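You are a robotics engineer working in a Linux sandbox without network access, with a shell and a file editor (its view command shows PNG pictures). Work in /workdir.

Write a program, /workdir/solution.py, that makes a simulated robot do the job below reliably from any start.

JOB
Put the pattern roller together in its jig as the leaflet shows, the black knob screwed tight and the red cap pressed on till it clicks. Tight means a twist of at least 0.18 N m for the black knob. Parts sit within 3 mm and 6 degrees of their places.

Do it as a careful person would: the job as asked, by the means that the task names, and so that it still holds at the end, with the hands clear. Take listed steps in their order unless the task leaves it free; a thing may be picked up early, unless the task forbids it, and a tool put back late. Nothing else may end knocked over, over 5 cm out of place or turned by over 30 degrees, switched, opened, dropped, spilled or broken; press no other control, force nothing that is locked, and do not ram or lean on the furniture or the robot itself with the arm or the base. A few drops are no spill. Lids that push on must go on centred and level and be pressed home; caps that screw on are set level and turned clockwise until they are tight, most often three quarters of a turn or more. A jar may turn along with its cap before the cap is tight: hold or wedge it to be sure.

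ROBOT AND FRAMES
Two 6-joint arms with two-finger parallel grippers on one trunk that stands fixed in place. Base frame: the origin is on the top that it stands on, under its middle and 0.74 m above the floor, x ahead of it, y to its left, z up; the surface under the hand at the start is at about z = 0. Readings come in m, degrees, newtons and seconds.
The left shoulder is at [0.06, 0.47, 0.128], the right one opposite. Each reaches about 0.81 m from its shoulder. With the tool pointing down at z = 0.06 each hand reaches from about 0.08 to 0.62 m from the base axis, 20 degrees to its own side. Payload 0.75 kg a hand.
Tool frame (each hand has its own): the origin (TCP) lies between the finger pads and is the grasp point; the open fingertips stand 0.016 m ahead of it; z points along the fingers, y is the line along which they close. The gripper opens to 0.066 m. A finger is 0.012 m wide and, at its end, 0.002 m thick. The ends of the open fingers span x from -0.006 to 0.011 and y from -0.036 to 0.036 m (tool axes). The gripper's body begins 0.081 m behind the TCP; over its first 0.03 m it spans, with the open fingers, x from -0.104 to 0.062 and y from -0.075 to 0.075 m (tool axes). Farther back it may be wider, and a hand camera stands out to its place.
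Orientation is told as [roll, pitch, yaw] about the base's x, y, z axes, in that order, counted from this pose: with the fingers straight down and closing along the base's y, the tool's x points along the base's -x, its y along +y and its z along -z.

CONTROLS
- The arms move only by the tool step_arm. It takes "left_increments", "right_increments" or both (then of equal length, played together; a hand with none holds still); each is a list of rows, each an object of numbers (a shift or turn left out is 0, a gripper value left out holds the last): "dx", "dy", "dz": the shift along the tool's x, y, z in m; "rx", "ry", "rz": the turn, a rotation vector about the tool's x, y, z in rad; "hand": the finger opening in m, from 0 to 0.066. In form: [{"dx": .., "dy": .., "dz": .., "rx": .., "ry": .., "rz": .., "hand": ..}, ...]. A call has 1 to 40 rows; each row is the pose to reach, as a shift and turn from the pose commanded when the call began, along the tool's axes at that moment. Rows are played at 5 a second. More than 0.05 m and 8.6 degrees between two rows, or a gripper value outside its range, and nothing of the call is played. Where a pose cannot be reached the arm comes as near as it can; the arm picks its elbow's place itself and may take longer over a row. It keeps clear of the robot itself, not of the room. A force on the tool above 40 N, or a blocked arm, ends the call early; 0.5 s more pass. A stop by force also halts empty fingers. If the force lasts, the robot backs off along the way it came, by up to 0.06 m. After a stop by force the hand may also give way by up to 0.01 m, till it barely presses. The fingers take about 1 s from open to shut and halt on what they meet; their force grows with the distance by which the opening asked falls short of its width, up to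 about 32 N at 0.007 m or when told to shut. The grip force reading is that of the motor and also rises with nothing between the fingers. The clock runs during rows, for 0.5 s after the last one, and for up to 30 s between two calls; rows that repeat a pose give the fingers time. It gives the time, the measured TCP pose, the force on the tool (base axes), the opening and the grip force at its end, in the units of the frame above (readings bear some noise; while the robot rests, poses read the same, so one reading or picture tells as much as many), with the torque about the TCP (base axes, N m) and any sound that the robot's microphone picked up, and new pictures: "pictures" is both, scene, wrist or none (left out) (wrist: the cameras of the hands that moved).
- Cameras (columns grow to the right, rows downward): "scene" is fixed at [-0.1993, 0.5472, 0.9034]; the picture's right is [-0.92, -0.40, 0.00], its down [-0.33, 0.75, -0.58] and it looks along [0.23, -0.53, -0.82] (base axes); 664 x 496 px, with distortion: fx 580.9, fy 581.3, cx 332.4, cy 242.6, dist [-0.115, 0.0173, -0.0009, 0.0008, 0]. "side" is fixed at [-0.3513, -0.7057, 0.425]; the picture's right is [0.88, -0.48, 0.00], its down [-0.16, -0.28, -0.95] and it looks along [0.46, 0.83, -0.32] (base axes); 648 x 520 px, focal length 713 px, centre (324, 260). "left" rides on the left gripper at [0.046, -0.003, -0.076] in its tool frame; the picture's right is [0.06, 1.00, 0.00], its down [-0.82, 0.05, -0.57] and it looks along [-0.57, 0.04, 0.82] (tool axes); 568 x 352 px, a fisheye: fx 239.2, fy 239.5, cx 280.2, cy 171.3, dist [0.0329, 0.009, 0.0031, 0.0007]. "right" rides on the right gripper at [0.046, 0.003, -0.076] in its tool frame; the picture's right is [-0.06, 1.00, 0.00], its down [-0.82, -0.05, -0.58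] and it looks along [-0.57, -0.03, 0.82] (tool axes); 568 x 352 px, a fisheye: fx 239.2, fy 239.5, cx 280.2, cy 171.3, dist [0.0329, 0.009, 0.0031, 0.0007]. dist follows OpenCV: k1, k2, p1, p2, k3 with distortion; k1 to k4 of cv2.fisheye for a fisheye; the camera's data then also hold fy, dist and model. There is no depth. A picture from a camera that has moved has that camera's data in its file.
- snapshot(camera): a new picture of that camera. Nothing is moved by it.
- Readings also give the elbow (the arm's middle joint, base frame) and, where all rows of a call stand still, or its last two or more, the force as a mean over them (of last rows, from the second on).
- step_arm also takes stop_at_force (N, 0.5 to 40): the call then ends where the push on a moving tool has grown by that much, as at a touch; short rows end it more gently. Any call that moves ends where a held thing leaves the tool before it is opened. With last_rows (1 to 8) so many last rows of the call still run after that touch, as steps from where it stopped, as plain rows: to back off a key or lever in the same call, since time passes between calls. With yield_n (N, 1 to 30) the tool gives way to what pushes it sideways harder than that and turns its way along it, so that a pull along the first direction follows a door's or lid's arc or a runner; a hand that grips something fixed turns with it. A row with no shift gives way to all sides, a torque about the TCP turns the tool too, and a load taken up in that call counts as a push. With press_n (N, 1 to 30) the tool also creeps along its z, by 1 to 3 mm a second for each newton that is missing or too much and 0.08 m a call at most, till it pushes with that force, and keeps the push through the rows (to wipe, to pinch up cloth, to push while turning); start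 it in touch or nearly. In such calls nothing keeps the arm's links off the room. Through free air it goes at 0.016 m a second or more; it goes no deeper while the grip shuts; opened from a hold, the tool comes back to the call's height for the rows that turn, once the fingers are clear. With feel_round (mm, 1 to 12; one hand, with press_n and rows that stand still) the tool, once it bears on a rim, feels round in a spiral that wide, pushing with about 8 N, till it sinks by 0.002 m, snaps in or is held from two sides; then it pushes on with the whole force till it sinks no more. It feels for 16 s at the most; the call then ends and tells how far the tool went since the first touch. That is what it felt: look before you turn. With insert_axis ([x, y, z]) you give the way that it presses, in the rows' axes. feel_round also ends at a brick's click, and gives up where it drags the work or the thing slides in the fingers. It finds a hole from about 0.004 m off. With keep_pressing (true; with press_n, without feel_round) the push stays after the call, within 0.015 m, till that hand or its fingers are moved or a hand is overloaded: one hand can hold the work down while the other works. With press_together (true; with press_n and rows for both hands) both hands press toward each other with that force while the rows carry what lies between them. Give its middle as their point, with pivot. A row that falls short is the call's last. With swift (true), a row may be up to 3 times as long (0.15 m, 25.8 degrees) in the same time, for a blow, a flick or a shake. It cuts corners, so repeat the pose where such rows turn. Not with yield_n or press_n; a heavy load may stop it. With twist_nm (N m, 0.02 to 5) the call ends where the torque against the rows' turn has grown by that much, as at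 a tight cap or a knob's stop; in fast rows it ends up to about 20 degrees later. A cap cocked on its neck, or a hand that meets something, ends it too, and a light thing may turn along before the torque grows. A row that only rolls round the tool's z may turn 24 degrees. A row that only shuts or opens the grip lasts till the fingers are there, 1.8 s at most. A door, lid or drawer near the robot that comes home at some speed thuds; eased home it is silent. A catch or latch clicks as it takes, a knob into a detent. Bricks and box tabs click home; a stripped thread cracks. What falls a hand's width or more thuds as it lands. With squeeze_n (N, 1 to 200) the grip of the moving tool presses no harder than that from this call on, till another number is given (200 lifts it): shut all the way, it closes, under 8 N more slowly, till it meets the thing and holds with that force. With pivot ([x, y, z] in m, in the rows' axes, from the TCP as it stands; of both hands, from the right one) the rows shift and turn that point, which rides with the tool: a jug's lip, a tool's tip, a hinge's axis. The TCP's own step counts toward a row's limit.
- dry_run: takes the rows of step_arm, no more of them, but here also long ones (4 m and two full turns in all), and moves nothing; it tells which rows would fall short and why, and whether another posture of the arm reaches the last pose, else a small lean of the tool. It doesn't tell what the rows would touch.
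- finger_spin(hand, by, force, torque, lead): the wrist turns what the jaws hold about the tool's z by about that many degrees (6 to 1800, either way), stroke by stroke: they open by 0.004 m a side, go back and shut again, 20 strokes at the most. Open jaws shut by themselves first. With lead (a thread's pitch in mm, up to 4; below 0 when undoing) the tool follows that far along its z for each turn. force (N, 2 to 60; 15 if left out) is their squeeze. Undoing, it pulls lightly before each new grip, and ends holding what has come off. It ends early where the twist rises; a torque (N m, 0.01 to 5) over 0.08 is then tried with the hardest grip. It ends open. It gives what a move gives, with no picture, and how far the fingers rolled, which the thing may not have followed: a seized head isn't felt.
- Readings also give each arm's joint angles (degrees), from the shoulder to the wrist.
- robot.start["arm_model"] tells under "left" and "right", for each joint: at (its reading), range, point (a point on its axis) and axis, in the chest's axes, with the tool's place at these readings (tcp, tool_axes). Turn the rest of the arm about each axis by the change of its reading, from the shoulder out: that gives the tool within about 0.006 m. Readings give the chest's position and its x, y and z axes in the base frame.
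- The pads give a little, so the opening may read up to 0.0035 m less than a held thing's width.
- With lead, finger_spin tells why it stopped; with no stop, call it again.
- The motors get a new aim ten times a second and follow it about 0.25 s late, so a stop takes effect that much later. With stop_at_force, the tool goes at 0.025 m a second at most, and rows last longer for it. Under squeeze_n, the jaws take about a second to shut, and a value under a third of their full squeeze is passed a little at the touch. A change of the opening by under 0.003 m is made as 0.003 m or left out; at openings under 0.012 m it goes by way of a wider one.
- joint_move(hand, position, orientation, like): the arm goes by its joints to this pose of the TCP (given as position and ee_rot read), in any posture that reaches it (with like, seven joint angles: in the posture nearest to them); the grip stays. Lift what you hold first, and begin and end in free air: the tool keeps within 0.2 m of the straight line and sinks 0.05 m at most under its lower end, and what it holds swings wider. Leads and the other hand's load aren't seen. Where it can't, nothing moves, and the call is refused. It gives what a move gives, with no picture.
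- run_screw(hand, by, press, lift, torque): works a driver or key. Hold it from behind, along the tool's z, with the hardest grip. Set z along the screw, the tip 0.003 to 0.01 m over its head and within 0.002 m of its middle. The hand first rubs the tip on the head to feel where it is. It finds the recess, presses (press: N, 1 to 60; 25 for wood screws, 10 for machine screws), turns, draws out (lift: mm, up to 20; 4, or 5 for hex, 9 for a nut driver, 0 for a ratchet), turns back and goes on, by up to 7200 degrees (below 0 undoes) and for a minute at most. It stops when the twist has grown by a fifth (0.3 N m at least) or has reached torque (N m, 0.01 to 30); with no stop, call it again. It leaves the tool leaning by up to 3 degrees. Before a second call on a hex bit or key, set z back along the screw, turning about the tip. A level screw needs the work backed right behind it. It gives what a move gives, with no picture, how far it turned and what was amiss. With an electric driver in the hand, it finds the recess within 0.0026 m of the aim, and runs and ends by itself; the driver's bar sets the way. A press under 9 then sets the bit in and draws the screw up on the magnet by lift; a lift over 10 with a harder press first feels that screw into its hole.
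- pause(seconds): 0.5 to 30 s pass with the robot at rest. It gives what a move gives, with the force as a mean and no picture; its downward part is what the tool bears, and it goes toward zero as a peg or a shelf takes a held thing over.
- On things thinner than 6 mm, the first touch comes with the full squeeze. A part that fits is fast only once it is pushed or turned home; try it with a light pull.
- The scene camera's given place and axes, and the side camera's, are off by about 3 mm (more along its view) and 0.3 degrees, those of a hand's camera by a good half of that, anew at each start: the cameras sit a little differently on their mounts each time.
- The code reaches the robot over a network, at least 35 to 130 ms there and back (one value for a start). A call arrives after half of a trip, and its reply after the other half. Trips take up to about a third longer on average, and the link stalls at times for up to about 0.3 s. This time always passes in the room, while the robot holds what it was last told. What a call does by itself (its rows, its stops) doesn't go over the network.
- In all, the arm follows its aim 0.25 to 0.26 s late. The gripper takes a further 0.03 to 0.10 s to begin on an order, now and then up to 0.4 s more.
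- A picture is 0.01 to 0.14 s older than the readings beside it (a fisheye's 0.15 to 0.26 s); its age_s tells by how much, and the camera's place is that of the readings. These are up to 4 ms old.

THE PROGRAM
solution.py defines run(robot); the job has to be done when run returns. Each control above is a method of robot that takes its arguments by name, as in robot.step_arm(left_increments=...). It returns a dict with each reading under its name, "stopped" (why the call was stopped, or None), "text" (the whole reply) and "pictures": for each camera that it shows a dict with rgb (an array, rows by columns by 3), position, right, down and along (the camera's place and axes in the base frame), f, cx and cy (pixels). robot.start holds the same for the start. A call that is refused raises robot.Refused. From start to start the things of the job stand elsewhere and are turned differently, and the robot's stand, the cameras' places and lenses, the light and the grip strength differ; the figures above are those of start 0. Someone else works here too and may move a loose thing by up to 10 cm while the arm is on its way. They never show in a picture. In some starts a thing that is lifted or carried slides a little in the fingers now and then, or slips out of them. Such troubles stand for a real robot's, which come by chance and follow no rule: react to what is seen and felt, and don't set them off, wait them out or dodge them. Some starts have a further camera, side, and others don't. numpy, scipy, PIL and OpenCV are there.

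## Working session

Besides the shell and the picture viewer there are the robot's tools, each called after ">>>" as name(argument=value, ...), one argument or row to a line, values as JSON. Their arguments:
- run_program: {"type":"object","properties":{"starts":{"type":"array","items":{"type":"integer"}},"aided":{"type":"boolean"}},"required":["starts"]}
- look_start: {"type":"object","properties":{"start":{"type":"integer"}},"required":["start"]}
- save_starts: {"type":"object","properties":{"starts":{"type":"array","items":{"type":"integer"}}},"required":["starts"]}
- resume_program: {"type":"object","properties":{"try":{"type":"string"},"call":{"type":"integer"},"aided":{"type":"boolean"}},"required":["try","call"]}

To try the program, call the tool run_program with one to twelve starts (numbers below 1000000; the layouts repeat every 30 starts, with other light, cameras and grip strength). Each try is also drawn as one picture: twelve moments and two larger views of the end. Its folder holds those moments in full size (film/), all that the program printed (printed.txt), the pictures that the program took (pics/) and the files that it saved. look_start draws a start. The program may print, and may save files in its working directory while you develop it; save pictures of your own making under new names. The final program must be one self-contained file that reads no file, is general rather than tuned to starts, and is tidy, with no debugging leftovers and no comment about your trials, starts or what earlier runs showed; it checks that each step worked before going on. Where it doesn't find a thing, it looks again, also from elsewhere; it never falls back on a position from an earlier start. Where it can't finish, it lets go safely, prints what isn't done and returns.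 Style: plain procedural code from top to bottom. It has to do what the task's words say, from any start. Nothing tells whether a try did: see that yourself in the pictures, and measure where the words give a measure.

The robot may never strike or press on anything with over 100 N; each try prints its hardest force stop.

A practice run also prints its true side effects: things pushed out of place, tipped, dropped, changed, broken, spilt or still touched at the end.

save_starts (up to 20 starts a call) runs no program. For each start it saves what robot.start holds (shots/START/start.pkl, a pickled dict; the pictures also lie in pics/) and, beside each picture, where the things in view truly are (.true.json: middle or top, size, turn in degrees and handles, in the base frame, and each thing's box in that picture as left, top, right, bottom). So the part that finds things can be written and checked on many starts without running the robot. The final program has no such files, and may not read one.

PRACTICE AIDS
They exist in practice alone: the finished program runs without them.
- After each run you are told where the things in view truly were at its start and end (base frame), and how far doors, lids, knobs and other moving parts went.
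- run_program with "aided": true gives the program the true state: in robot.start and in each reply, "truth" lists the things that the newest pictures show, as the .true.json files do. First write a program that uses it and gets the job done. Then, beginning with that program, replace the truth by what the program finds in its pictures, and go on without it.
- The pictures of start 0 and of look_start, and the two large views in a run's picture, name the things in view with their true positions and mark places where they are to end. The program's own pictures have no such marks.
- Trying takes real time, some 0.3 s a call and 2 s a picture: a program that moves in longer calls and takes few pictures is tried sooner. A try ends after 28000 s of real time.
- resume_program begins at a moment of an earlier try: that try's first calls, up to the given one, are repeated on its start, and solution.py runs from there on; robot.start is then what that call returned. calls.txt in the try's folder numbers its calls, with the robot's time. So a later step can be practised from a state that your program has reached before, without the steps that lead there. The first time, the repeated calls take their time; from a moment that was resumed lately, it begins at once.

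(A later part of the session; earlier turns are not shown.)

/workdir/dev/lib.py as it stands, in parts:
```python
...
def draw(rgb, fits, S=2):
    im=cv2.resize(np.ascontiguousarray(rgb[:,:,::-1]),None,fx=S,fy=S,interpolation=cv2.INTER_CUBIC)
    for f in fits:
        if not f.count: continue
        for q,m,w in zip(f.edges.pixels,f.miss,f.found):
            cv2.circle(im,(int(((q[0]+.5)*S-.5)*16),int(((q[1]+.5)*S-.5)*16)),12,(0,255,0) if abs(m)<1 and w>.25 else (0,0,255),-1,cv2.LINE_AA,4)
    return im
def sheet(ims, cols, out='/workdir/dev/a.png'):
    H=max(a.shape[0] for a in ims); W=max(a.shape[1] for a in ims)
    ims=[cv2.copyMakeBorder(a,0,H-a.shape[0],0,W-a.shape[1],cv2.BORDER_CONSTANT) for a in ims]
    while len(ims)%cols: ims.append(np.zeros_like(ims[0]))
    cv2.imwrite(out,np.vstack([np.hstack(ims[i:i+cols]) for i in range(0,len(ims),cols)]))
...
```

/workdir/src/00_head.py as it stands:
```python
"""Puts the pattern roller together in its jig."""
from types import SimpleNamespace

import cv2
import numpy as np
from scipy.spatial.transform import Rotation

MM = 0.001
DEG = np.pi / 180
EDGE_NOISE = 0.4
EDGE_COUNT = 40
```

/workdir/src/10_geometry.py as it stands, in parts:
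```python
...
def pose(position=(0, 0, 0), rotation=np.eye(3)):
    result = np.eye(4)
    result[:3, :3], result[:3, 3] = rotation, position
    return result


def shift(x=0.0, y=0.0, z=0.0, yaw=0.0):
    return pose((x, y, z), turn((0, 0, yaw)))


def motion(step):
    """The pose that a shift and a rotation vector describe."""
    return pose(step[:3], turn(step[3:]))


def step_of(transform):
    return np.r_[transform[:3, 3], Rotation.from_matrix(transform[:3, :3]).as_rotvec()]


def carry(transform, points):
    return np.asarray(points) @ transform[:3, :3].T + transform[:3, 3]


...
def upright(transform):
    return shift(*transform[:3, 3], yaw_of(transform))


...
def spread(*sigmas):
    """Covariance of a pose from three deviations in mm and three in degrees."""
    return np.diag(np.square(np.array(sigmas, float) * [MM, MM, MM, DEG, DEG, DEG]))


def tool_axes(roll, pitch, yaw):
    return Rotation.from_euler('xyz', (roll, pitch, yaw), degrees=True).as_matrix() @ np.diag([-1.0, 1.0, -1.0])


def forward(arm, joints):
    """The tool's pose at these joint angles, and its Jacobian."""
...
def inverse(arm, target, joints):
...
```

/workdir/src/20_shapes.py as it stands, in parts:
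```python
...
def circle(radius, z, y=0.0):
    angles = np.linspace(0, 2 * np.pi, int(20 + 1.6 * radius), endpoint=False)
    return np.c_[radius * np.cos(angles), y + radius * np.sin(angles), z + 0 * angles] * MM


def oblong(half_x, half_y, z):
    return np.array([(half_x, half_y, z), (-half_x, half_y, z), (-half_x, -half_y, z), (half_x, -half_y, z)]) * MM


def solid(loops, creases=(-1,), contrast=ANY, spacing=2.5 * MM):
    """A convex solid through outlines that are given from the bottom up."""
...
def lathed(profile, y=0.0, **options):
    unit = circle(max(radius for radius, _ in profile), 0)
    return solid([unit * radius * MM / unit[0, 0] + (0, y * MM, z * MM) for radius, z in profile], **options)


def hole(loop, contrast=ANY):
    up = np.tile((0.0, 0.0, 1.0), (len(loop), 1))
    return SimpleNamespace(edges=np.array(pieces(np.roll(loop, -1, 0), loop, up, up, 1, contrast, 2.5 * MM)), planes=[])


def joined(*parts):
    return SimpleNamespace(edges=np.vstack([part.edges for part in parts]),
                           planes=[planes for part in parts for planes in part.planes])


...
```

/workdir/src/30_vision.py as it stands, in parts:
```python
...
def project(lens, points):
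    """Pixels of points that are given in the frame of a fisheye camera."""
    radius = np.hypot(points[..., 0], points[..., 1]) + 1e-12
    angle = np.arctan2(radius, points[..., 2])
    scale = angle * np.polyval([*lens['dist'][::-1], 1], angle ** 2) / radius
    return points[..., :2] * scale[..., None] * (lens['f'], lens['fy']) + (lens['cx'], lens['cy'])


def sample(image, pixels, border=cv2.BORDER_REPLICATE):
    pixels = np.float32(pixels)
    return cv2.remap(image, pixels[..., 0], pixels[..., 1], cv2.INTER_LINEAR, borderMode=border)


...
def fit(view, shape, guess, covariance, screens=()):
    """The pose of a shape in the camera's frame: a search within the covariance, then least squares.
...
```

View /workdir/dev/a.png

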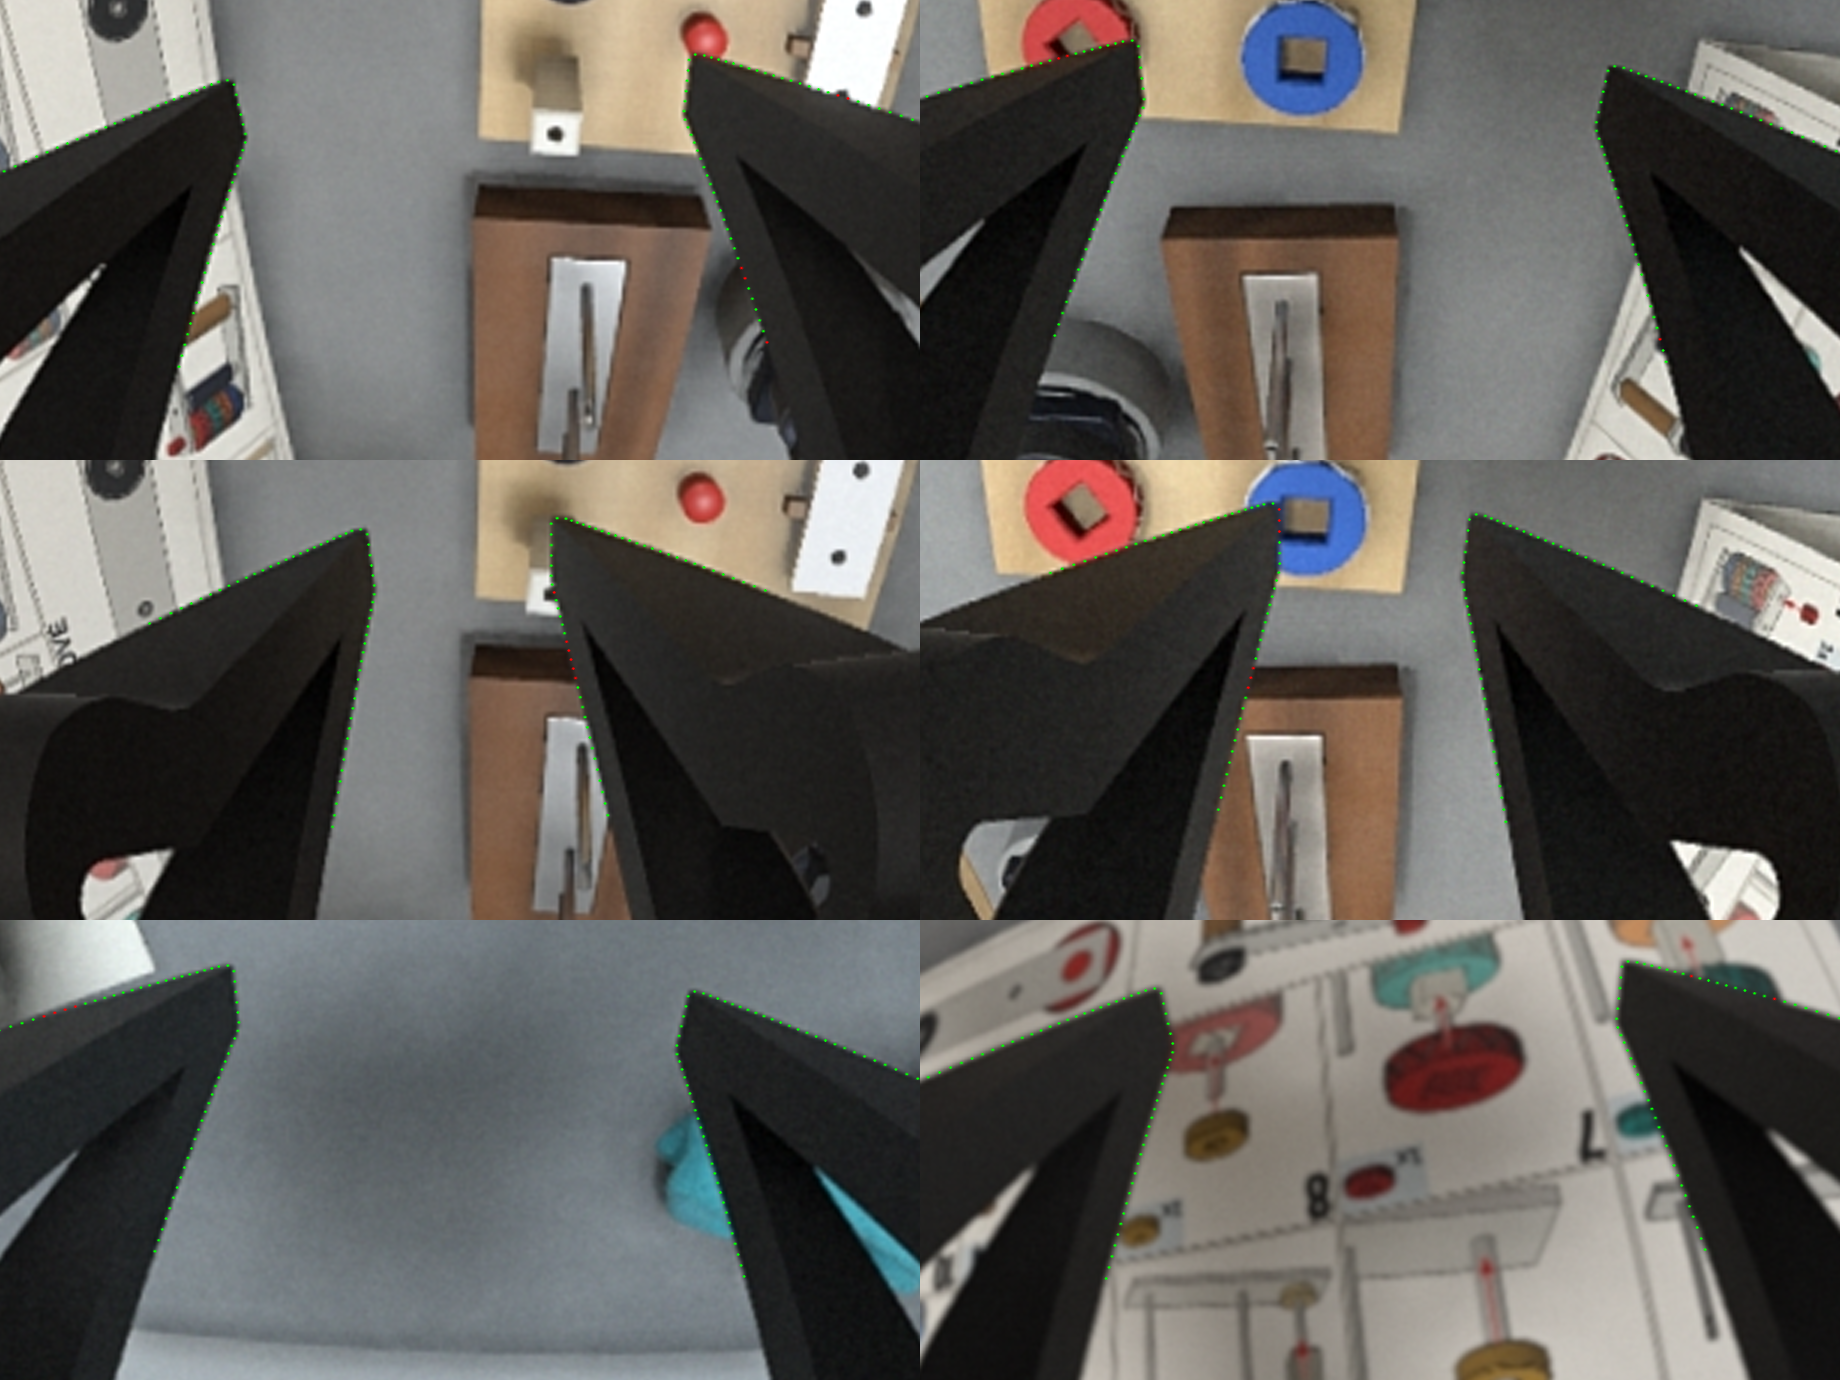

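```bash
cd /workdir; cat > src/25_things.py <<'EOF'
def pin_shape(y, top):
    pin = lathed([(3, FRAME_TOP), (3, top - 1), (2, top)], y, creases=(), spacing=3.5 * MM)
    pin.edges = pin.edges[pin.edges[:, 2] > (FRAME_TOP + 1) * MM]
    return pin


def jig_shape():
    frame = solid([oblong(18, 75, 30), oblong(18, 75, FRAME_TOP)], contrast=(0.15, 0.45, 0.88, 0.5), spacing=3.5 * MM)
    frame.edges = frame.edges[frame.edges[:, 2] > 30.5 * MM]
    block = solid([oblong(55, 95, 0), oblong(55, 95, 30)], creases=(), contrast=(1.0, 0, -1.2, 0), spacing=6 * MM)
    return joined(frame, block, *(pin_shape(*pin) for pin in (AXLE, INK_PIN, POST)))


def fingers_shape(gap):
    tips = []
    for side in (-1, 1):
        loops = [oblong(16.0, 7.7, -24) + (0.65 * MM, side * (gap / 2 + 11.5 * MM), 0),
                 oblong(4.95, 0.85, 16.2) + (3.75 * MM, side * (gap / 2 + 0.8 * MM), 0)]
        tips.append(solid(loops, creases=(), contrast=(-0.58, -0.58, -0.58, 0), spacing=1.5 * MM))
        tips[-1].edges = tips[-1].edges[tips[-1].edges[:, 2] > -20 * MM]
    return joined(*tips)


def kind(shape, face, width, height, colour, leeway, period=0.0):
    """A sort of thing: its shape with the origin under its middle, the outlines of its top, and that top's colour."""
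    return SimpleNamespace(shape=shape, face=face, width=width * MM, height=height * MM,
                           colour=np.array(colour), leeway=np.array(leeway), period=period * DEG)


def ring_kind(colour):
    face = [circle(26, 14), oblong(10.5, 10.5, 14)]
    return kind(joined(lathed([(26, 0), (26, 14)]), hole(face[1], BRIGHTER)), face, 52, 14, colour, (0.4, 0.3, 1.0), 90)


def round_kind(profile, bore, colour, leeway, *more):
    radius, height = profile[-1]
    face = [circle(radius, height)] + [circle(bore, height)] * (bore > 0)
    shape = joined(lathed(profile, spacing=2 * MM), *(hole(loop, BRIGHTER) for loop in face[1:]), *more)
    return kind(shape, face, 2 * max(radius for radius, _ in profile), height, colour, leeway)


def all_kinds():
    core = [oblong(8, 8, 56), circle(3.3, 56)]
    plate = [oblong(18, 75, 6)] + [circle(3.75, 6, y) for y, _ in (AXLE, INK_PIN, POST)]
    kinds = {
        'jig': kind(jig_shape(), [oblong(55, 95, 30), oblong(18, 75, 30)], 110, 30, (0.38, -0.25, 0), (0.15, 0.13, 0.6), 360),
        'blue ring': ring_kind((-0.55, 0.75, 0)),
        'orange ring': ring_kind((0.7, -0.8, 0)),
        'teal ring': ring_kind((-1.0, 0, 0)),
        'red ring': ring_kind((1.2, 0, 0)),
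        'collar': round_kind([(12, 0), (12, 8)], 3.75, (0.2, -0.9, 0), (0.15, 0.4, 1.5)),
        'core': kind(joined(solid([oblong(9, 9, 0), oblong(9, 9, 54), core[0]]), hole(core[1], BRIGHTER)),
                     core, 18, 56, (0, 0, 0.6), (0.12, 0.12, 0.4), 90),
        'grip': round_kind([(14, 0), (14, 68), (11, 72)], 3.75, (0.25, -0.35, 0.4), (0.12, 0.15, 0.5)),
        'ink roller': round_kind([(8, 64), (8, 71)], 3.5, (0, 0, 0.6), (0.12, 0.12, 0.4), lathed([(13, 7), (13, 64)])),
        'side plate': kind(joined(solid([oblong(18, 75, 0), plate[0]]), *(hole(loop, BRIGHTER) for loop in plate[1:])),
                           plate, 36, 6, (0, 0, 0.3), (0.12, 0.12, 1.0), 360),
        'red cap': round_kind([(9, 0), (9, 15)], 0, (1.1, 0, 0), (0.45, 0.25, 1.0)),
        'knob': round_kind([(15.5, 0), (15.5, 18)], 3.5, (0, 0, -0.6), (0.15, 0.15, 0.9)),
    }
    kinds['ink roller'].width = 26 * MM
    return kinds


KINDS = all_kinds()


EOF
cat >> src/00_head.py <<'EOF'
AXLE, INK_PIN, POST = (57, 119), (17, 109), (-58, 117)
FRAME_TOP = 31
BOARD = 8 * MM


EOF
cat >> src/30_vision.py <<'EOF'
def clear_part(lens, mount, gap):
    """1 where a hand's picture shows the room, 0 on the fingers and outside the lens's circle."""
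    wedge = [(9, 0, 16), (-1, 0, 16), (9, 2, 16), (-1, 2, 16), (-27, 7, -58), (22, 7, -58), (21, 27, -46), (-22, 27, -46)]
    root = [(-27, 7, -58), (25, 8, -44), (26, 22, -46), (25, 27, -55), (20, 30, -72), (-27, 30, -72), (20, 8, -72)]
    clear = np.zeros(lens['rgb'].shape[:2], np.float32)
    cv2.circle(clear, (int(lens['cx']), int(lens['cy'])), 276, 1.0, -1)
    clear[[0, 1, -2, -1]] = 0
    fingers = np.zeros(clear.shape, np.uint8)
    shares = np.linspace(0, 1, 6)[:, None, None, None]
    for side in (-1, 1):
        for corners in (wedge, root):
            corners = (np.array(corners) * MM + (0, gap / 2, 0)) * (1, side, 1)
            points = (shares * corners[:, None] + (1 - shares) * corners).reshape(-1, 3)
            pixels = np.rint(project(lens, carry(inv(mount), points))).astype(np.int32)
            cv2.fillConvexPoly(fingers, cv2.convexHull(pixels), 1)
    return clear * (1 - cv2.dilate(fingers, np.ones((7, 7))))


def view_of(lens, mount, gap):
    """A picture, and its tones: log red over green, log blue over green and log brightness, with grey at zero."""
    image = cv2.GaussianBlur(np.float32(lens['rgb']), (0, 0), 0.6)
    clear = clear_part(lens, mount, gap)
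    logs = np.log(cv2.GaussianBlur(image, (0, 0), 0.8) + 10)
    tones = np.dstack([logs[..., 0] - logs[..., 1], logs[..., 2] - logs[..., 1], logs.mean(2)])
    shown = tones[(clear > 0) & (tones[..., 2] > 4)]
    grey = shown[norm(shown[:, :2], axis=1) < 0.17]
    tones -= np.median(grey, 0) if len(grey) > 500 else np.float32((0, 0, 4.8))
    return SimpleNamespace(lens=lens, image=image, clear=clear, tones=tones)


def likeness(tones, sort):
    return np.exp(-0.5 * np.sum(((tones - sort.colour) / sort.leeway) ** 2, -1)).astype(np.float32)


def directions(image):
    """The edges of a picture as doubled angles, so that both of their senses count alike."""
    slope_x, slope_y = (np.atleast_3d(cv2.Sobel(image, cv2.CV_32F, *order)) / 8 for order in ((1, 0), (0, 1)))
    return (slope_x ** 2 - slope_y ** 2).sum(2), (2 * slope_x * slope_y).sum(2), (slope_x ** 2 + slope_y ** 2).sum(2)


def candidates(view, camera, sort, middle, reach, count):
    """The likeliest poses of a thing that stands near a point, from the picture redrawn as seen from straight above."""
    size = np.abs(sort.face[0][:, :2]).max()
    cell = max(0.8 * MM, size / 45)
    margin = int(norm(sort.face[0][:, :2], axis=1).max() / cell) + 8
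    line = np.arange(-int(reach / cell) - margin, int(reach / cell) + margin + 1) * cell
    ground = np.dstack([*np.meshgrid(line, line), np.full((len(line),) * 2, sort.height)]) + middle
    pixels = project(view.lens, carry(inv(camera), ground))
    tones, clear = sample(view.tones, pixels), sample(view.clear, pixels, cv2.BORDER_CONSTANT)
    alike = likeness(tones, sort) * clear
    cosine, sine, power = directions(tones)
    cosine, sine = (part * clear / (power + 0.03 ** 2) for part in (cosine, sine))
    yaws = np.arange(0, sort.period or 1e-3, max(5 * DEG, 3.5 * MM / size))
    scores = []
    for yaw in yaws:
        face = np.zeros((2 * margin + 1,) * 2, np.uint8)
        loops = [np.rint(16 * (carry(shift(yaw=yaw), loop)[:, :2] / cell + margin)).astype(np.int32) for loop in sort.face]
        cv2.fillPoly(face, loops, 1, shift=4)
        around = np.float32(cv2.dilate(face, np.ones((11, 11))) - face)
        face = np.float32(face)
        rim_cosine, rim_sine, rim = directions(cv2.GaussianBlur(face, (0, 0), 0.7))
        outline = cv2.filter2D(cosine, -1, rim_cosine / rim.sum()) + cv2.filter2D(sine, -1, rim_sine / rim.sum())
        scores.append(outline + cv2.filter2D(alike, -1, face / face.sum() - 0.6 * around / around.sum()))
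    scores = np.array(scores)[:, margin:-margin, margin:-margin]
    best, line, poses = scores.max(0), line[margin:-margin], []
    for _ in range(count):
        row, column = np.unravel_index(best.argmax(), best.shape)
        if best[row, column] < 0.25:
            break
        poses.append(shift(middle[0] + line[column], middle[1] + line[row], middle[2], yaws[scores[:, row, column].argmax()]))
        cv2.circle(best, (int(column), int(row)), int(sort.width / 2 / cell), 0, -1)
    return poses


def top_tones(view, sort, placed):
    """Tones of points spread over the top of a thing, where the picture shows them."""
    outer = np.concatenate([sort.face[0] * (share, share, 1) for share in (0.7, 0.8, 0.9)])
    pixels = project(view.lens, carry(placed, outer))[None]
    return sample(view.tones, pixels)[sample(view.clear, pixels, cv2.BORDER_CONSTANT) > 0.99]


EOF
cat > src/40_belief.py <<'EOF'
# ---------------------------------------------------------------- where hand and jig truly are
# Each arm keeps a Kalman filter of 24 numbers: the offsets of its joint readings, of its camera on the
# mount and of the jig, and the error of the present reading.

def first_doubt():
    return block_diag(np.eye(6) * (3 * DEG) ** 2, spread(1.5, 1.5, 1.5, 0.25, 0.25, 0.25),
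                      spread(20, 20, 1, 0.1, 0.1, 6), np.zeros((6, 6)))


def make_arm(start, side):
    model = start['arm_model'][side]
    chest = pose(start['chest position'], np.transpose(start['chest axes']))
    axes = np.array(model['axis'])[JOINTS] @ chest[:3, :3].T
    tool = chest @ pose(model['tcp'], Rotation.from_matrix(np.transpose(model['tool_axes'])).as_matrix())
    lens = start['pictures'][side]
    camera = pose(lens['position'], Rotation.from_matrix(np.transpose([lens['right'], lens['down'], lens['along']])).as_matrix())
    arm = SimpleNamespace(side=side, zero=np.radians(model['at'])[JOINTS], axes=axes / norm(axes, axis=1, keepdims=True),
                          points=carry(chest, np.array(model['point'])[JOINTS]), tool_at_zero=tool,
                          mount=inv(tool) @ camera, jig=None, state=np.zeros(24), doubt=first_doubt())
    arm.joints = arm.zero
    return arm


def take_reading(arm, reply):
    read = pose(reply[arm.side + '_position'], tool_axes(*reply[arm.side + '_ee_rot']))
    joints = inverse(arm, read, np.radians(reply[arm.side + '_joint angles'])[JOINTS])
    travel = norm(joints - arm.joints)
    if travel > 1e-5:
        arm.doubt[:6, :6] += np.eye(6) * travel * (0.1 * DEG) ** 2
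        arm.state[18:], arm.doubt[18:], arm.doubt[:, 18:] = 0, 0, 0
        arm.doubt[18:, 18:] = spread(0.15, 0.15, 0.2, 0.07, 0.07, 0.07)
    arm.joints, arm.gap = joints, reply[arm.side + '_finger_gap']


def tool_pose(arm, state=None):
    state = arm.state if state is None else state
    return forward(arm, arm.joints + state[:6])[0] @ motion(state[18:])


def mount_pose(arm, state=None):
    return arm.mount @ motion((arm.state if state is None else state)[6:12])


def camera_pose(arm, state=None):
    return tool_pose(arm, state) @ mount_pose(arm, state)


def jig_pose(arm, state=None):
    return arm.jig @ motion((arm.state if state is None else state)[12:18])


def slopes_of(predict, state):
    back = inv(predict(state))
    return np.transpose([step_of(back @ predict(state + 1e-4 * unit)) for unit in np.eye(len(state))]) / 1e-4


def expected_doubt(arm, predict, own):
    slopes = slopes_of(predict, arm.state)
    return slopes @ arm.doubt @ slopes.T + own


def learn(arm, predict, own, result):
    """Takes a fit into the filter. predict gives the fitted pose from a state, own is the thing's own doubt."""
    state = arm.state
    for _ in range(3):
        slopes = slopes_of(predict, state)
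        before = slopes @ arm.doubt @ slopes.T + own
        gain = arm.doubt @ slopes.T @ inv(before)
        state = arm.state + gain @ (step_of(inv(predict(state)) @ result.pose) + slopes @ (state - arm.state))
    after = inv(inv(before) + result.information)
    arm.state, arm.doubt = state, arm.doubt - gain @ (before - after) @ gain.T


def learn_mount(arm, view):
    def predict(state):
        return inv(mount_pose(arm, state))
    own = spread(0.1, 0.1, 0.1, 0.05, 0.05, 0.05)
    whole = SimpleNamespace(lens=view.lens, image=view.image, clear=np.ones_like(view.clear))
    result = fit(whole, fingers_shape(arm.gap), predict(arm.state), expected_doubt(arm, predict, own))
    if result.share > 0.7:
        learn(arm, predict, own, result)
    return result.share > 0.7


def track_jig(arm, view, screens=()):
    def predict(state):
        return inv(camera_pose(arm, state)) @ jig_pose(arm, state)
    own = spread(0.05, 0.05, 0.1, 0.03, 0.03, 0.03)
    result = fit(view, KINDS['jig'].shape, predict(arm.state), expected_doubt(arm, predict, own), screens)
    good = result.share > 0.6 and result.count > 40
    if good:
        learn(arm, predict, own, result)
    return result


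def discover_jig(arm, view, middle, reach):
    """Looks for the jig without knowing where it is, either way round."""
    sort, camera, best = KINDS['jig'], camera_pose(arm), None
    for found in candidates(view, camera, sort, middle, reach, 2):
        for guess in (found, found @ shift(yaw=np.pi)):
            result = fit(view, sort.shape, inv(camera) @ guess, spread(4, 4, 8, 4, 4, 3))
            result = fit(view, sort.shape, result.pose, spread(2, 2, 4, 3, 3, 1))
            if result.share > 0.7 and result.count > (best.count if best else 120):
                best = result
    if best:
        arm.jig = upright(camera @ best.pose)
        arm.jig[2, 3] = 0
        learn(arm, lambda state: inv(camera_pose(arm, state)) @ jig_pose(arm, state), spread(0.5, 0.5, 0.5, 0.3, 0.3, 0.3), best)
    return best


def locate(arm, view, sort, middle, reach, count=3):
    """Things of a sort that stand near a point, the surest first, each with its pose and its fit."""
    camera, things = camera_pose(arm), []
    own = spread(1.5, 1.5, 0.3, 0.3, 0.3, 3 if sort.period else 0.01)
    for guess in candidates(view, camera, sort, np.array(middle), reach, count):
        def predict(state, guess=guess):
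            return inv(camera_pose(arm, state)) @ guess
        result = fit(view, sort.shape, predict(arm.state), expected_doubt(arm, predict, own))
        tones = top_tones(view, sort, result.pose)
        colour = float(likeness(np.median(tones, 0), sort)) if len(tones) else 0.0
        things.append(SimpleNamespace(pose=camera @ result.pose, fit=result, predict=predict, own=own, colour=colour,
                                      merit=result.share * colour ** 0.25))
    return sorted(things, key=lambda thing: -thing.merit)


EOF
sed -i 's/^from scipy.spatial.transform import Rotation/from scipy.linalg import block_diag\nfrom scipy.spatial.transform import Rotation/; s/^EDGE_COUNT = 40/EDGE_COUNT = 40\nJOINTS = [0, 1, 3, 4, 5, 6]/' src/00_head.py
cat > dev/g1.py <<'EOF'
exec(open('/workdir/dev/lib.py').read())
import time
OUT=[]
for d in sorted(glob.glob('runs/00[578]_start*')):
    L=pickle.load(open(d+'/log.pkl','rb'))
    for h in ('left','right'):
        arm=make_arm(L[0][2],h); take_reading(arm,L[0][2]); ok=learn_mount(arm,view_of(L[0][2]['pictures'][h],mount_pose(arm),arm.gap))
        R=[(n,r) for n,kw,r in L[1:] if h in r.get('pictures',{}) and not n.endswith('gap')]
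        first=[x for x in R if x[0].endswith('jig')] or R[1:]
        s=''
        for n,r in first[:1]+R:
            take_reading(arm,r); v=view_of(r['pictures'][h],mount_pose(arm),arm.gap); t=time.time()
            if arm.jig is None:
                f=discover_jig(arm,v,np.array([.15,0,0]),.2); s+=' D%s %.1fs'%(f and '%.2f/%d'%(f.share,f.count),time.time()-t)
            else:
                f=track_jig(arm,v); s+=' %.2f/%d'%(f.share,f.count)
        print(d[5:],h,ok,s[:130],'dq',arm.state[:6]/DEG, 'jig',step_of(jig_pose(arm))*U if arm.jig is not None else None)
        for n,r in R:
            take_reading(arm,r); v=view_of(r['pictures'][h],mount_pose(arm),arm.gap); f=track_jig(arm,v)
            import copy
            OUT.append((d,h,n,r,copy.deepcopy(arm)))
pickle.dump([o for o in OUT if '005' not in o[0]],open('dev/views.pkl','wb'))
EOF
python dev/g1.py
```

```text
005_start0 left True  D0.94/357 2.2s 0.83/40 0.94/357 0.93/323 0.94/356 0.92/355 0.94/355 0.94/338 0.96/362 0.96/340 0.94/355 0.97/373 0.95/362 0.98/36 dq [ 0.64  0.32 -0.21 -2.34  0.28 -1.93] jig [125.04  31.78  -0.15  -0.02   0.     0.16]
005_start0 right True  D0.95/322 2.1s 0.95/322 0.97/326 0.96/327 0.93/322 0.97/329 0.97/250 0.97/331 0.97/355 0.97/329 0.96/335 0.96/329 0.99/359 0.97/3 dq [ 2.45  0.65 -0.51 -6.25 -1.28 -0.6 ] jig [125.61  27.62   0.09   0.01   0.01   0.63]
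007_start1 left True  D0.98/371 2.0s 0.96/297 0.98/374 0.97/283 0.89/247 0.88/218 0.59/129 0.88/246 0.84/197 0.00/0 dq [-2.57 -0.5   0.17  6.19  0.63 -0.11] jig [126.79  26.18  -0.22  -0.03   0.05   0.27]
007_start1 right True  D0.93/351 2.0s 0.92/338 0.93/351 0.86/293 0.90/261 0.80/233 0.93/221 0.85/280 0.81/261 0.89/169 1.00/15 0.69/18 0.43/16 0.89/24 dq [-0.6   0.21 -0.09  0.19 -0.72 -2.65] jig [134.01  29.15   0.97  -0.07   0.01  -0.66]
008_start36 left True  D0.96/362 2.0s 0.96/323 0.96/361 0.96/261 0.89/185 0.00/0 dq [ 0.58  0.21  0.11 -1.89 -1.08 -0.3 ] jig [128.22  31.27  -0.2   -0.02   0.02  -0.1 ]
008_start36 right True  D0.93/349 2.2s 0.93/341 0.94/353 0.93/312 0.91/312 0.91/300 0.90/157 dq [ 0.22  0.31 -0.46 -0.7   0.17  0.14] jig [126.28  29.76  -0.08   0.02  -0.03   0.09]
008_start37 left True  D0.96/356 2.4s 0.93/291 0.96/356 0.96/254 0.87/159 0.00/0 dq [ 1.24  0.2  -0.59 -2.28  0.77  1.42] jig [120.21  30.59   0.14   0.01  -0.01  -0.47]
008_start37 right True  D0.95/357 2.6s 0.93/342 0.96/359 0.91/312 0.88/294 0.84/273 0.86/202 dq [ 0.14 -0.04 -0.45 -0.75 -0.1  -0.94] jig [127.3   29.23   0.07  -0.01  -0.05  -0.12]
008_start49 left True  D0.98/359 2.2s 0.95/322 0.98/359 0.95/333 0.83/201 0.00/0 dq [-2.55 -0.13 -0.17  4.64 -2.27 -2.92] jig [141.6   27.89   0.1    0.     0.01   0.85]
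008_start49 right True  D0.96/359 2.4s 0.94/350 0.95/358 0.90/300 0.90/300 0.90/308 0.93/169 dq [-0.03 -0.45 -0.02 -0.48  0.23 -1.75] jig [125.79  29.09  -0.22   0.01  -0.06  -0.26]
008_start53 left True  D0.96/355 2.2s 0.88/290 0.96/355 0.97/263 0.86/157 0.00/0 dq [ 1.42  0.2  -0.19 -1.74 -0.34  3.89] jig [118.89  29.42  -0.04  -0.01   0.01  -1.01]
008_start53 right True  D0.95/351 2.0s 0.96/348 0.95/350 0.89/319 0.87/292 0.83/288 0.91/132 dq [-2.5  -0.85 -0.72  5.7  -0.95 -0.21] jig [138.27  34.52   0.22  -0.04  -0.09  -0.92]
008_start54 left True  D0.97/365 2.4s 0.94/304 0.97/365 0.97/266 0.95/203 0.00/0 dq [-0.58 -0.44  0.7   0.53 -0.94 -1.07] jig [129.02  30.53  -0.67  -0.05  -0.01   0.41]
008_start54 right True  D0.97/362 2.2s 0.97/356 0.97/361 0.93/325 0.90/297 0.87/282 0.99/166 dq [-1.11 -0.08 -0.05  2.16 -0.56 -0.72] jig [130.77  31.74  -0.17   0.02  -0.03  -0.31]
008_start57 left True  D0.97/365 2.2s 0.91/306 0.97/367 0.96/276 0.84/199 0.00/0 dq [ 0.16  0.11 -0.56  0.04 -1.17  1.25] jig [129.79  29.85  -0.36  -0.02  -0.02  -0.16]
008_start57 right True  D0.98/368 2.0s 0.96/353 0.98/367 0.92/312 0.92/305 0.89/294 0.97/235 dq [ 0.19 -0.45 -0.16 -0.15 -0.21  0.99] jig [125.3   29.57  -0.06   0.    -0.07   0.09]
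008_start68 left True  D0.97/357 2.0s 0.96/295 0.96/356 0.97/258 0.90/156 0.00/0 dq [ 1.26  0.35 -0.15 -2.56 -0.31  2.09] jig [122.41  29.78   0.04  -0.01   0.03  -0.55]
008_start68 right True  D0.95/360 2.3s 0.92/336 0.95/359 0.91/313 0.86/291 0.86/279 0.97/212 dq [ 0.72  0.09 -0.48 -1.14 -0.72  1.79] jig [125.77  29.76  -0.2    0.03  -0.04   0.49]
008_start70 left True  D0.95/360 2.1s 0.95/320 0.95/359 0.93/324 0.86/210 0.00/0 dq [-0.6  -0.11  0.01  0.59 -3.25 -0.97] jig [138.69  30.19  -0.14  -0.02   0.02   0.14]
008_start70 right True  D0.98/362 1.8s 0.95/353 0.98/363 0.91/309 0.92/292 0.81/263 0.97/132 dq [-0.86 -0.21  0.17  0.94  0.21 -2.68] jig [128.68  30.51  -0.51   0.05  -0.    -0.53]
```

```bash
cd /workdir; cat >> dev/lib.py <<'EOF'
NAMES={'blue wave ring':'blue ring','orange diamond ring':'orange ring','teal bubble ring':'teal ring','red zigzag ring':'red ring','brass collar':'collar','square core':'core','ink roller':'ink roller','wooden grip':'grip','side plate':'side plate','black knob':'knob','red axle cap':'red cap'}
def truths(r):
    t=r.get('truth',[]); return [(NAMES[x['name']],x) for x in (t['things'] if isinstance(t,dict) else t) if x['name'] in NAMES]
EOF
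cat > dev/g2.py <<'EOF'
exec(open('/workdir/dev/lib.py').read())
import collections,time
V=pickle.load(open('dev/views.pkl','rb')); ST=collections.defaultdict(list); ims=[]; FITS=[]
for d,h,n,r,arm in V:
    if '008' not in d: continue
    v=view_of(r['pictures'][h],mount_pose(arm),arm.gap); W=jig_pose(arm)@inv(shift(.125,.03)); FF=[]
    for k,t in truths(r):
        if (h=='left')!=(t['centre'][1]>0): continue
        s=KINDS[k]; T=W@shift(*t['centre'][:2],t['foot_top_z'][0],(t['yaw']+90)*DEG); T[2,3]=t['foot_top_z'][0]
        P=inv(camera_pose(arm))@T
        if len(top_tones(v,s,P))<.9*3*len(s.face[0]) or norm(P[:3,3])>.33: continue
        th=locate(arm,v,s,T[:3,3],.1)
        tt=np.median(top_tones(v,s,P),0)
        e=[norm(x.pose[:2,3]-T[:2,3]) for x in th]
        good=[x for x,y in zip(th,e) if y<.006]; other=[x.merit for x,y in zip(th,e) if y>.006 and not (k=='collar' and abs(y-.05)<.006)]
        ST[k].append(np.r_[tt,(good[0].pose[:3,3]-T[:3,3])*1000 if good else [np.nan]*3,good[0].fit.share if good else 0,good[0].merit if good else 0,max(other+[0])])
        if good: FF.append(good[0].fit); FITS.append((k,d,h,n,good[0].fit))
        if not good or good[0].merit<max(other+[0]): print('BAD',d[5:],n,k,tt,np.array(e)*1000,[round(x.merit,2) for x in th])
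    if d.endswith('36') and len(FF): ims.append(draw(v.lens['rgb'],FF)[:460,250:900])
for k,a in ST.items():
    a=np.array(a); print('%-12s'%k,len(a),'tone',a[:,:3].mean(0),a[:,:3].min(0),a[:,:3].max(0),'err',np.nanmean(a[:,3:6],0),np.nanstd(a[:,3:6],0),'share',np.percentile(a[:,6],[0,10,50]),'merit',np.percentile(a[:,7],[0,10,50]),'other',a[:,8].max().round(2))
sheet(ims,3); pickle.dump(FITS,open('dev/fits.pkl','wb'))
EOF
time python dev/g2.py
```

```text
blue ring    15 tone [-0.45  0.58 -0.57] [-0.52  0.57 -0.7 ] [-0.42  0.61 -0.27] err [ 0.31 -0.52 -2.43] [0.91 0.8  1.16] share [0.57 0.62 0.68] merit [0.52 0.56 0.62] other 0.28
orange ring  9 tone [ 0.46 -0.53  0.05] [ 0.24 -0.59 -0.03] [ 0.56 -0.42  0.09] err [ 0.17  0.69 -3.63] [0.58 0.75 1.57] share [0.51 0.61 0.78] merit [0.46 0.53 0.6 ] other 0.35
teal ring    8 tone [-1.14 -0.02 -0.3 ] [-1.18 -0.03 -0.35] [-1.06 -0.02 -0.27] err [ 0.02  0.46 -3.15] [0.88 0.37 1.6 ] share [0.62 0.62 0.71] merit [0.6  0.61 0.69] other 0.39
collar       27 tone [ 0.21 -0.76 -0.14] [ 0.04 -0.87 -0.52] [ 0.25 -0.36  0.54] err [-0.07  0.26 -1.01] [0.53 0.8  0.78] share [0.67 0.72 0.8 ] merit [0.54 0.67 0.79] other 0.25
red ring     9 tone [ 0.96 -0.   -0.2 ] [ 0.9  -0.02 -0.35] [ 1.07  0.02 -0.07] err [ 0.45 -0.76 -2.06] [1.13 1.36 1.76] share [0.61 0.65 0.71] merit [0.59 0.62 0.68] other 0.36
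core         24 tone [ 0.02 -0.04  0.41] [-0.02 -0.07  0.28] [0.05 0.02 0.57] err [ 0.18 -0.19 -0.01] [0.55 0.84 0.54] share [0.64 0.68 0.82] merit [0.6  0.65 0.76] other 0.45
ink roller   22 tone [ 0.02 -0.05  0.37] [-0.04 -0.07  0.15] [0.05 0.02 0.54] err [ 0.88  0.13 -1.16] [0.71 0.96 0.39] share [0.9  0.91 0.93] merit [0.74 0.82 0.87] other 0.5
knob         16 tone [ 0.02 -0.01 -0.58] [-0.   -0.03 -0.96] [ 0.04  0.02 -0.  ] err [-0.1   0.05  0.26] [0.56 0.95 0.72] share [0.71 0.75 0.83] merit [0.68 0.72 0.8 ] other 0.89
red cap      23 tone [ 0.76 -0.14 -0.18] [ 0.49 -0.2  -0.4 ] [ 0.94 -0.11  0.09] err [-0.11 -0.69 -1.57] [0.28 0.89 0.54] share [0.74 0.75 0.95] merit [0.66 0.67 0.88] other 0.37
grip         13 tone [ 0.24 -0.34  0.06] [ 0.22 -0.41 -0.  ] [ 0.26 -0.28  0.11] err [ 0.85 -0.28  0.09] [0.99 0.78 0.88] share [0.8  0.84 0.9 ] merit [0.75 0.78 0.83] other 0.37
side plate   9 tone [ 0.01 -0.02  0.26] [ 0.   -0.03  0.13] [ 0.02 -0.01  0.54] err [-0.1   0.03 -0.4 ] [0.24 0.71 0.51] share [0.85 0.97 1.  ] merit [0.83 0.96 0.99] other 0.64
real	0m45.068s
user	1m11.685s
sys	0m0.459s
```

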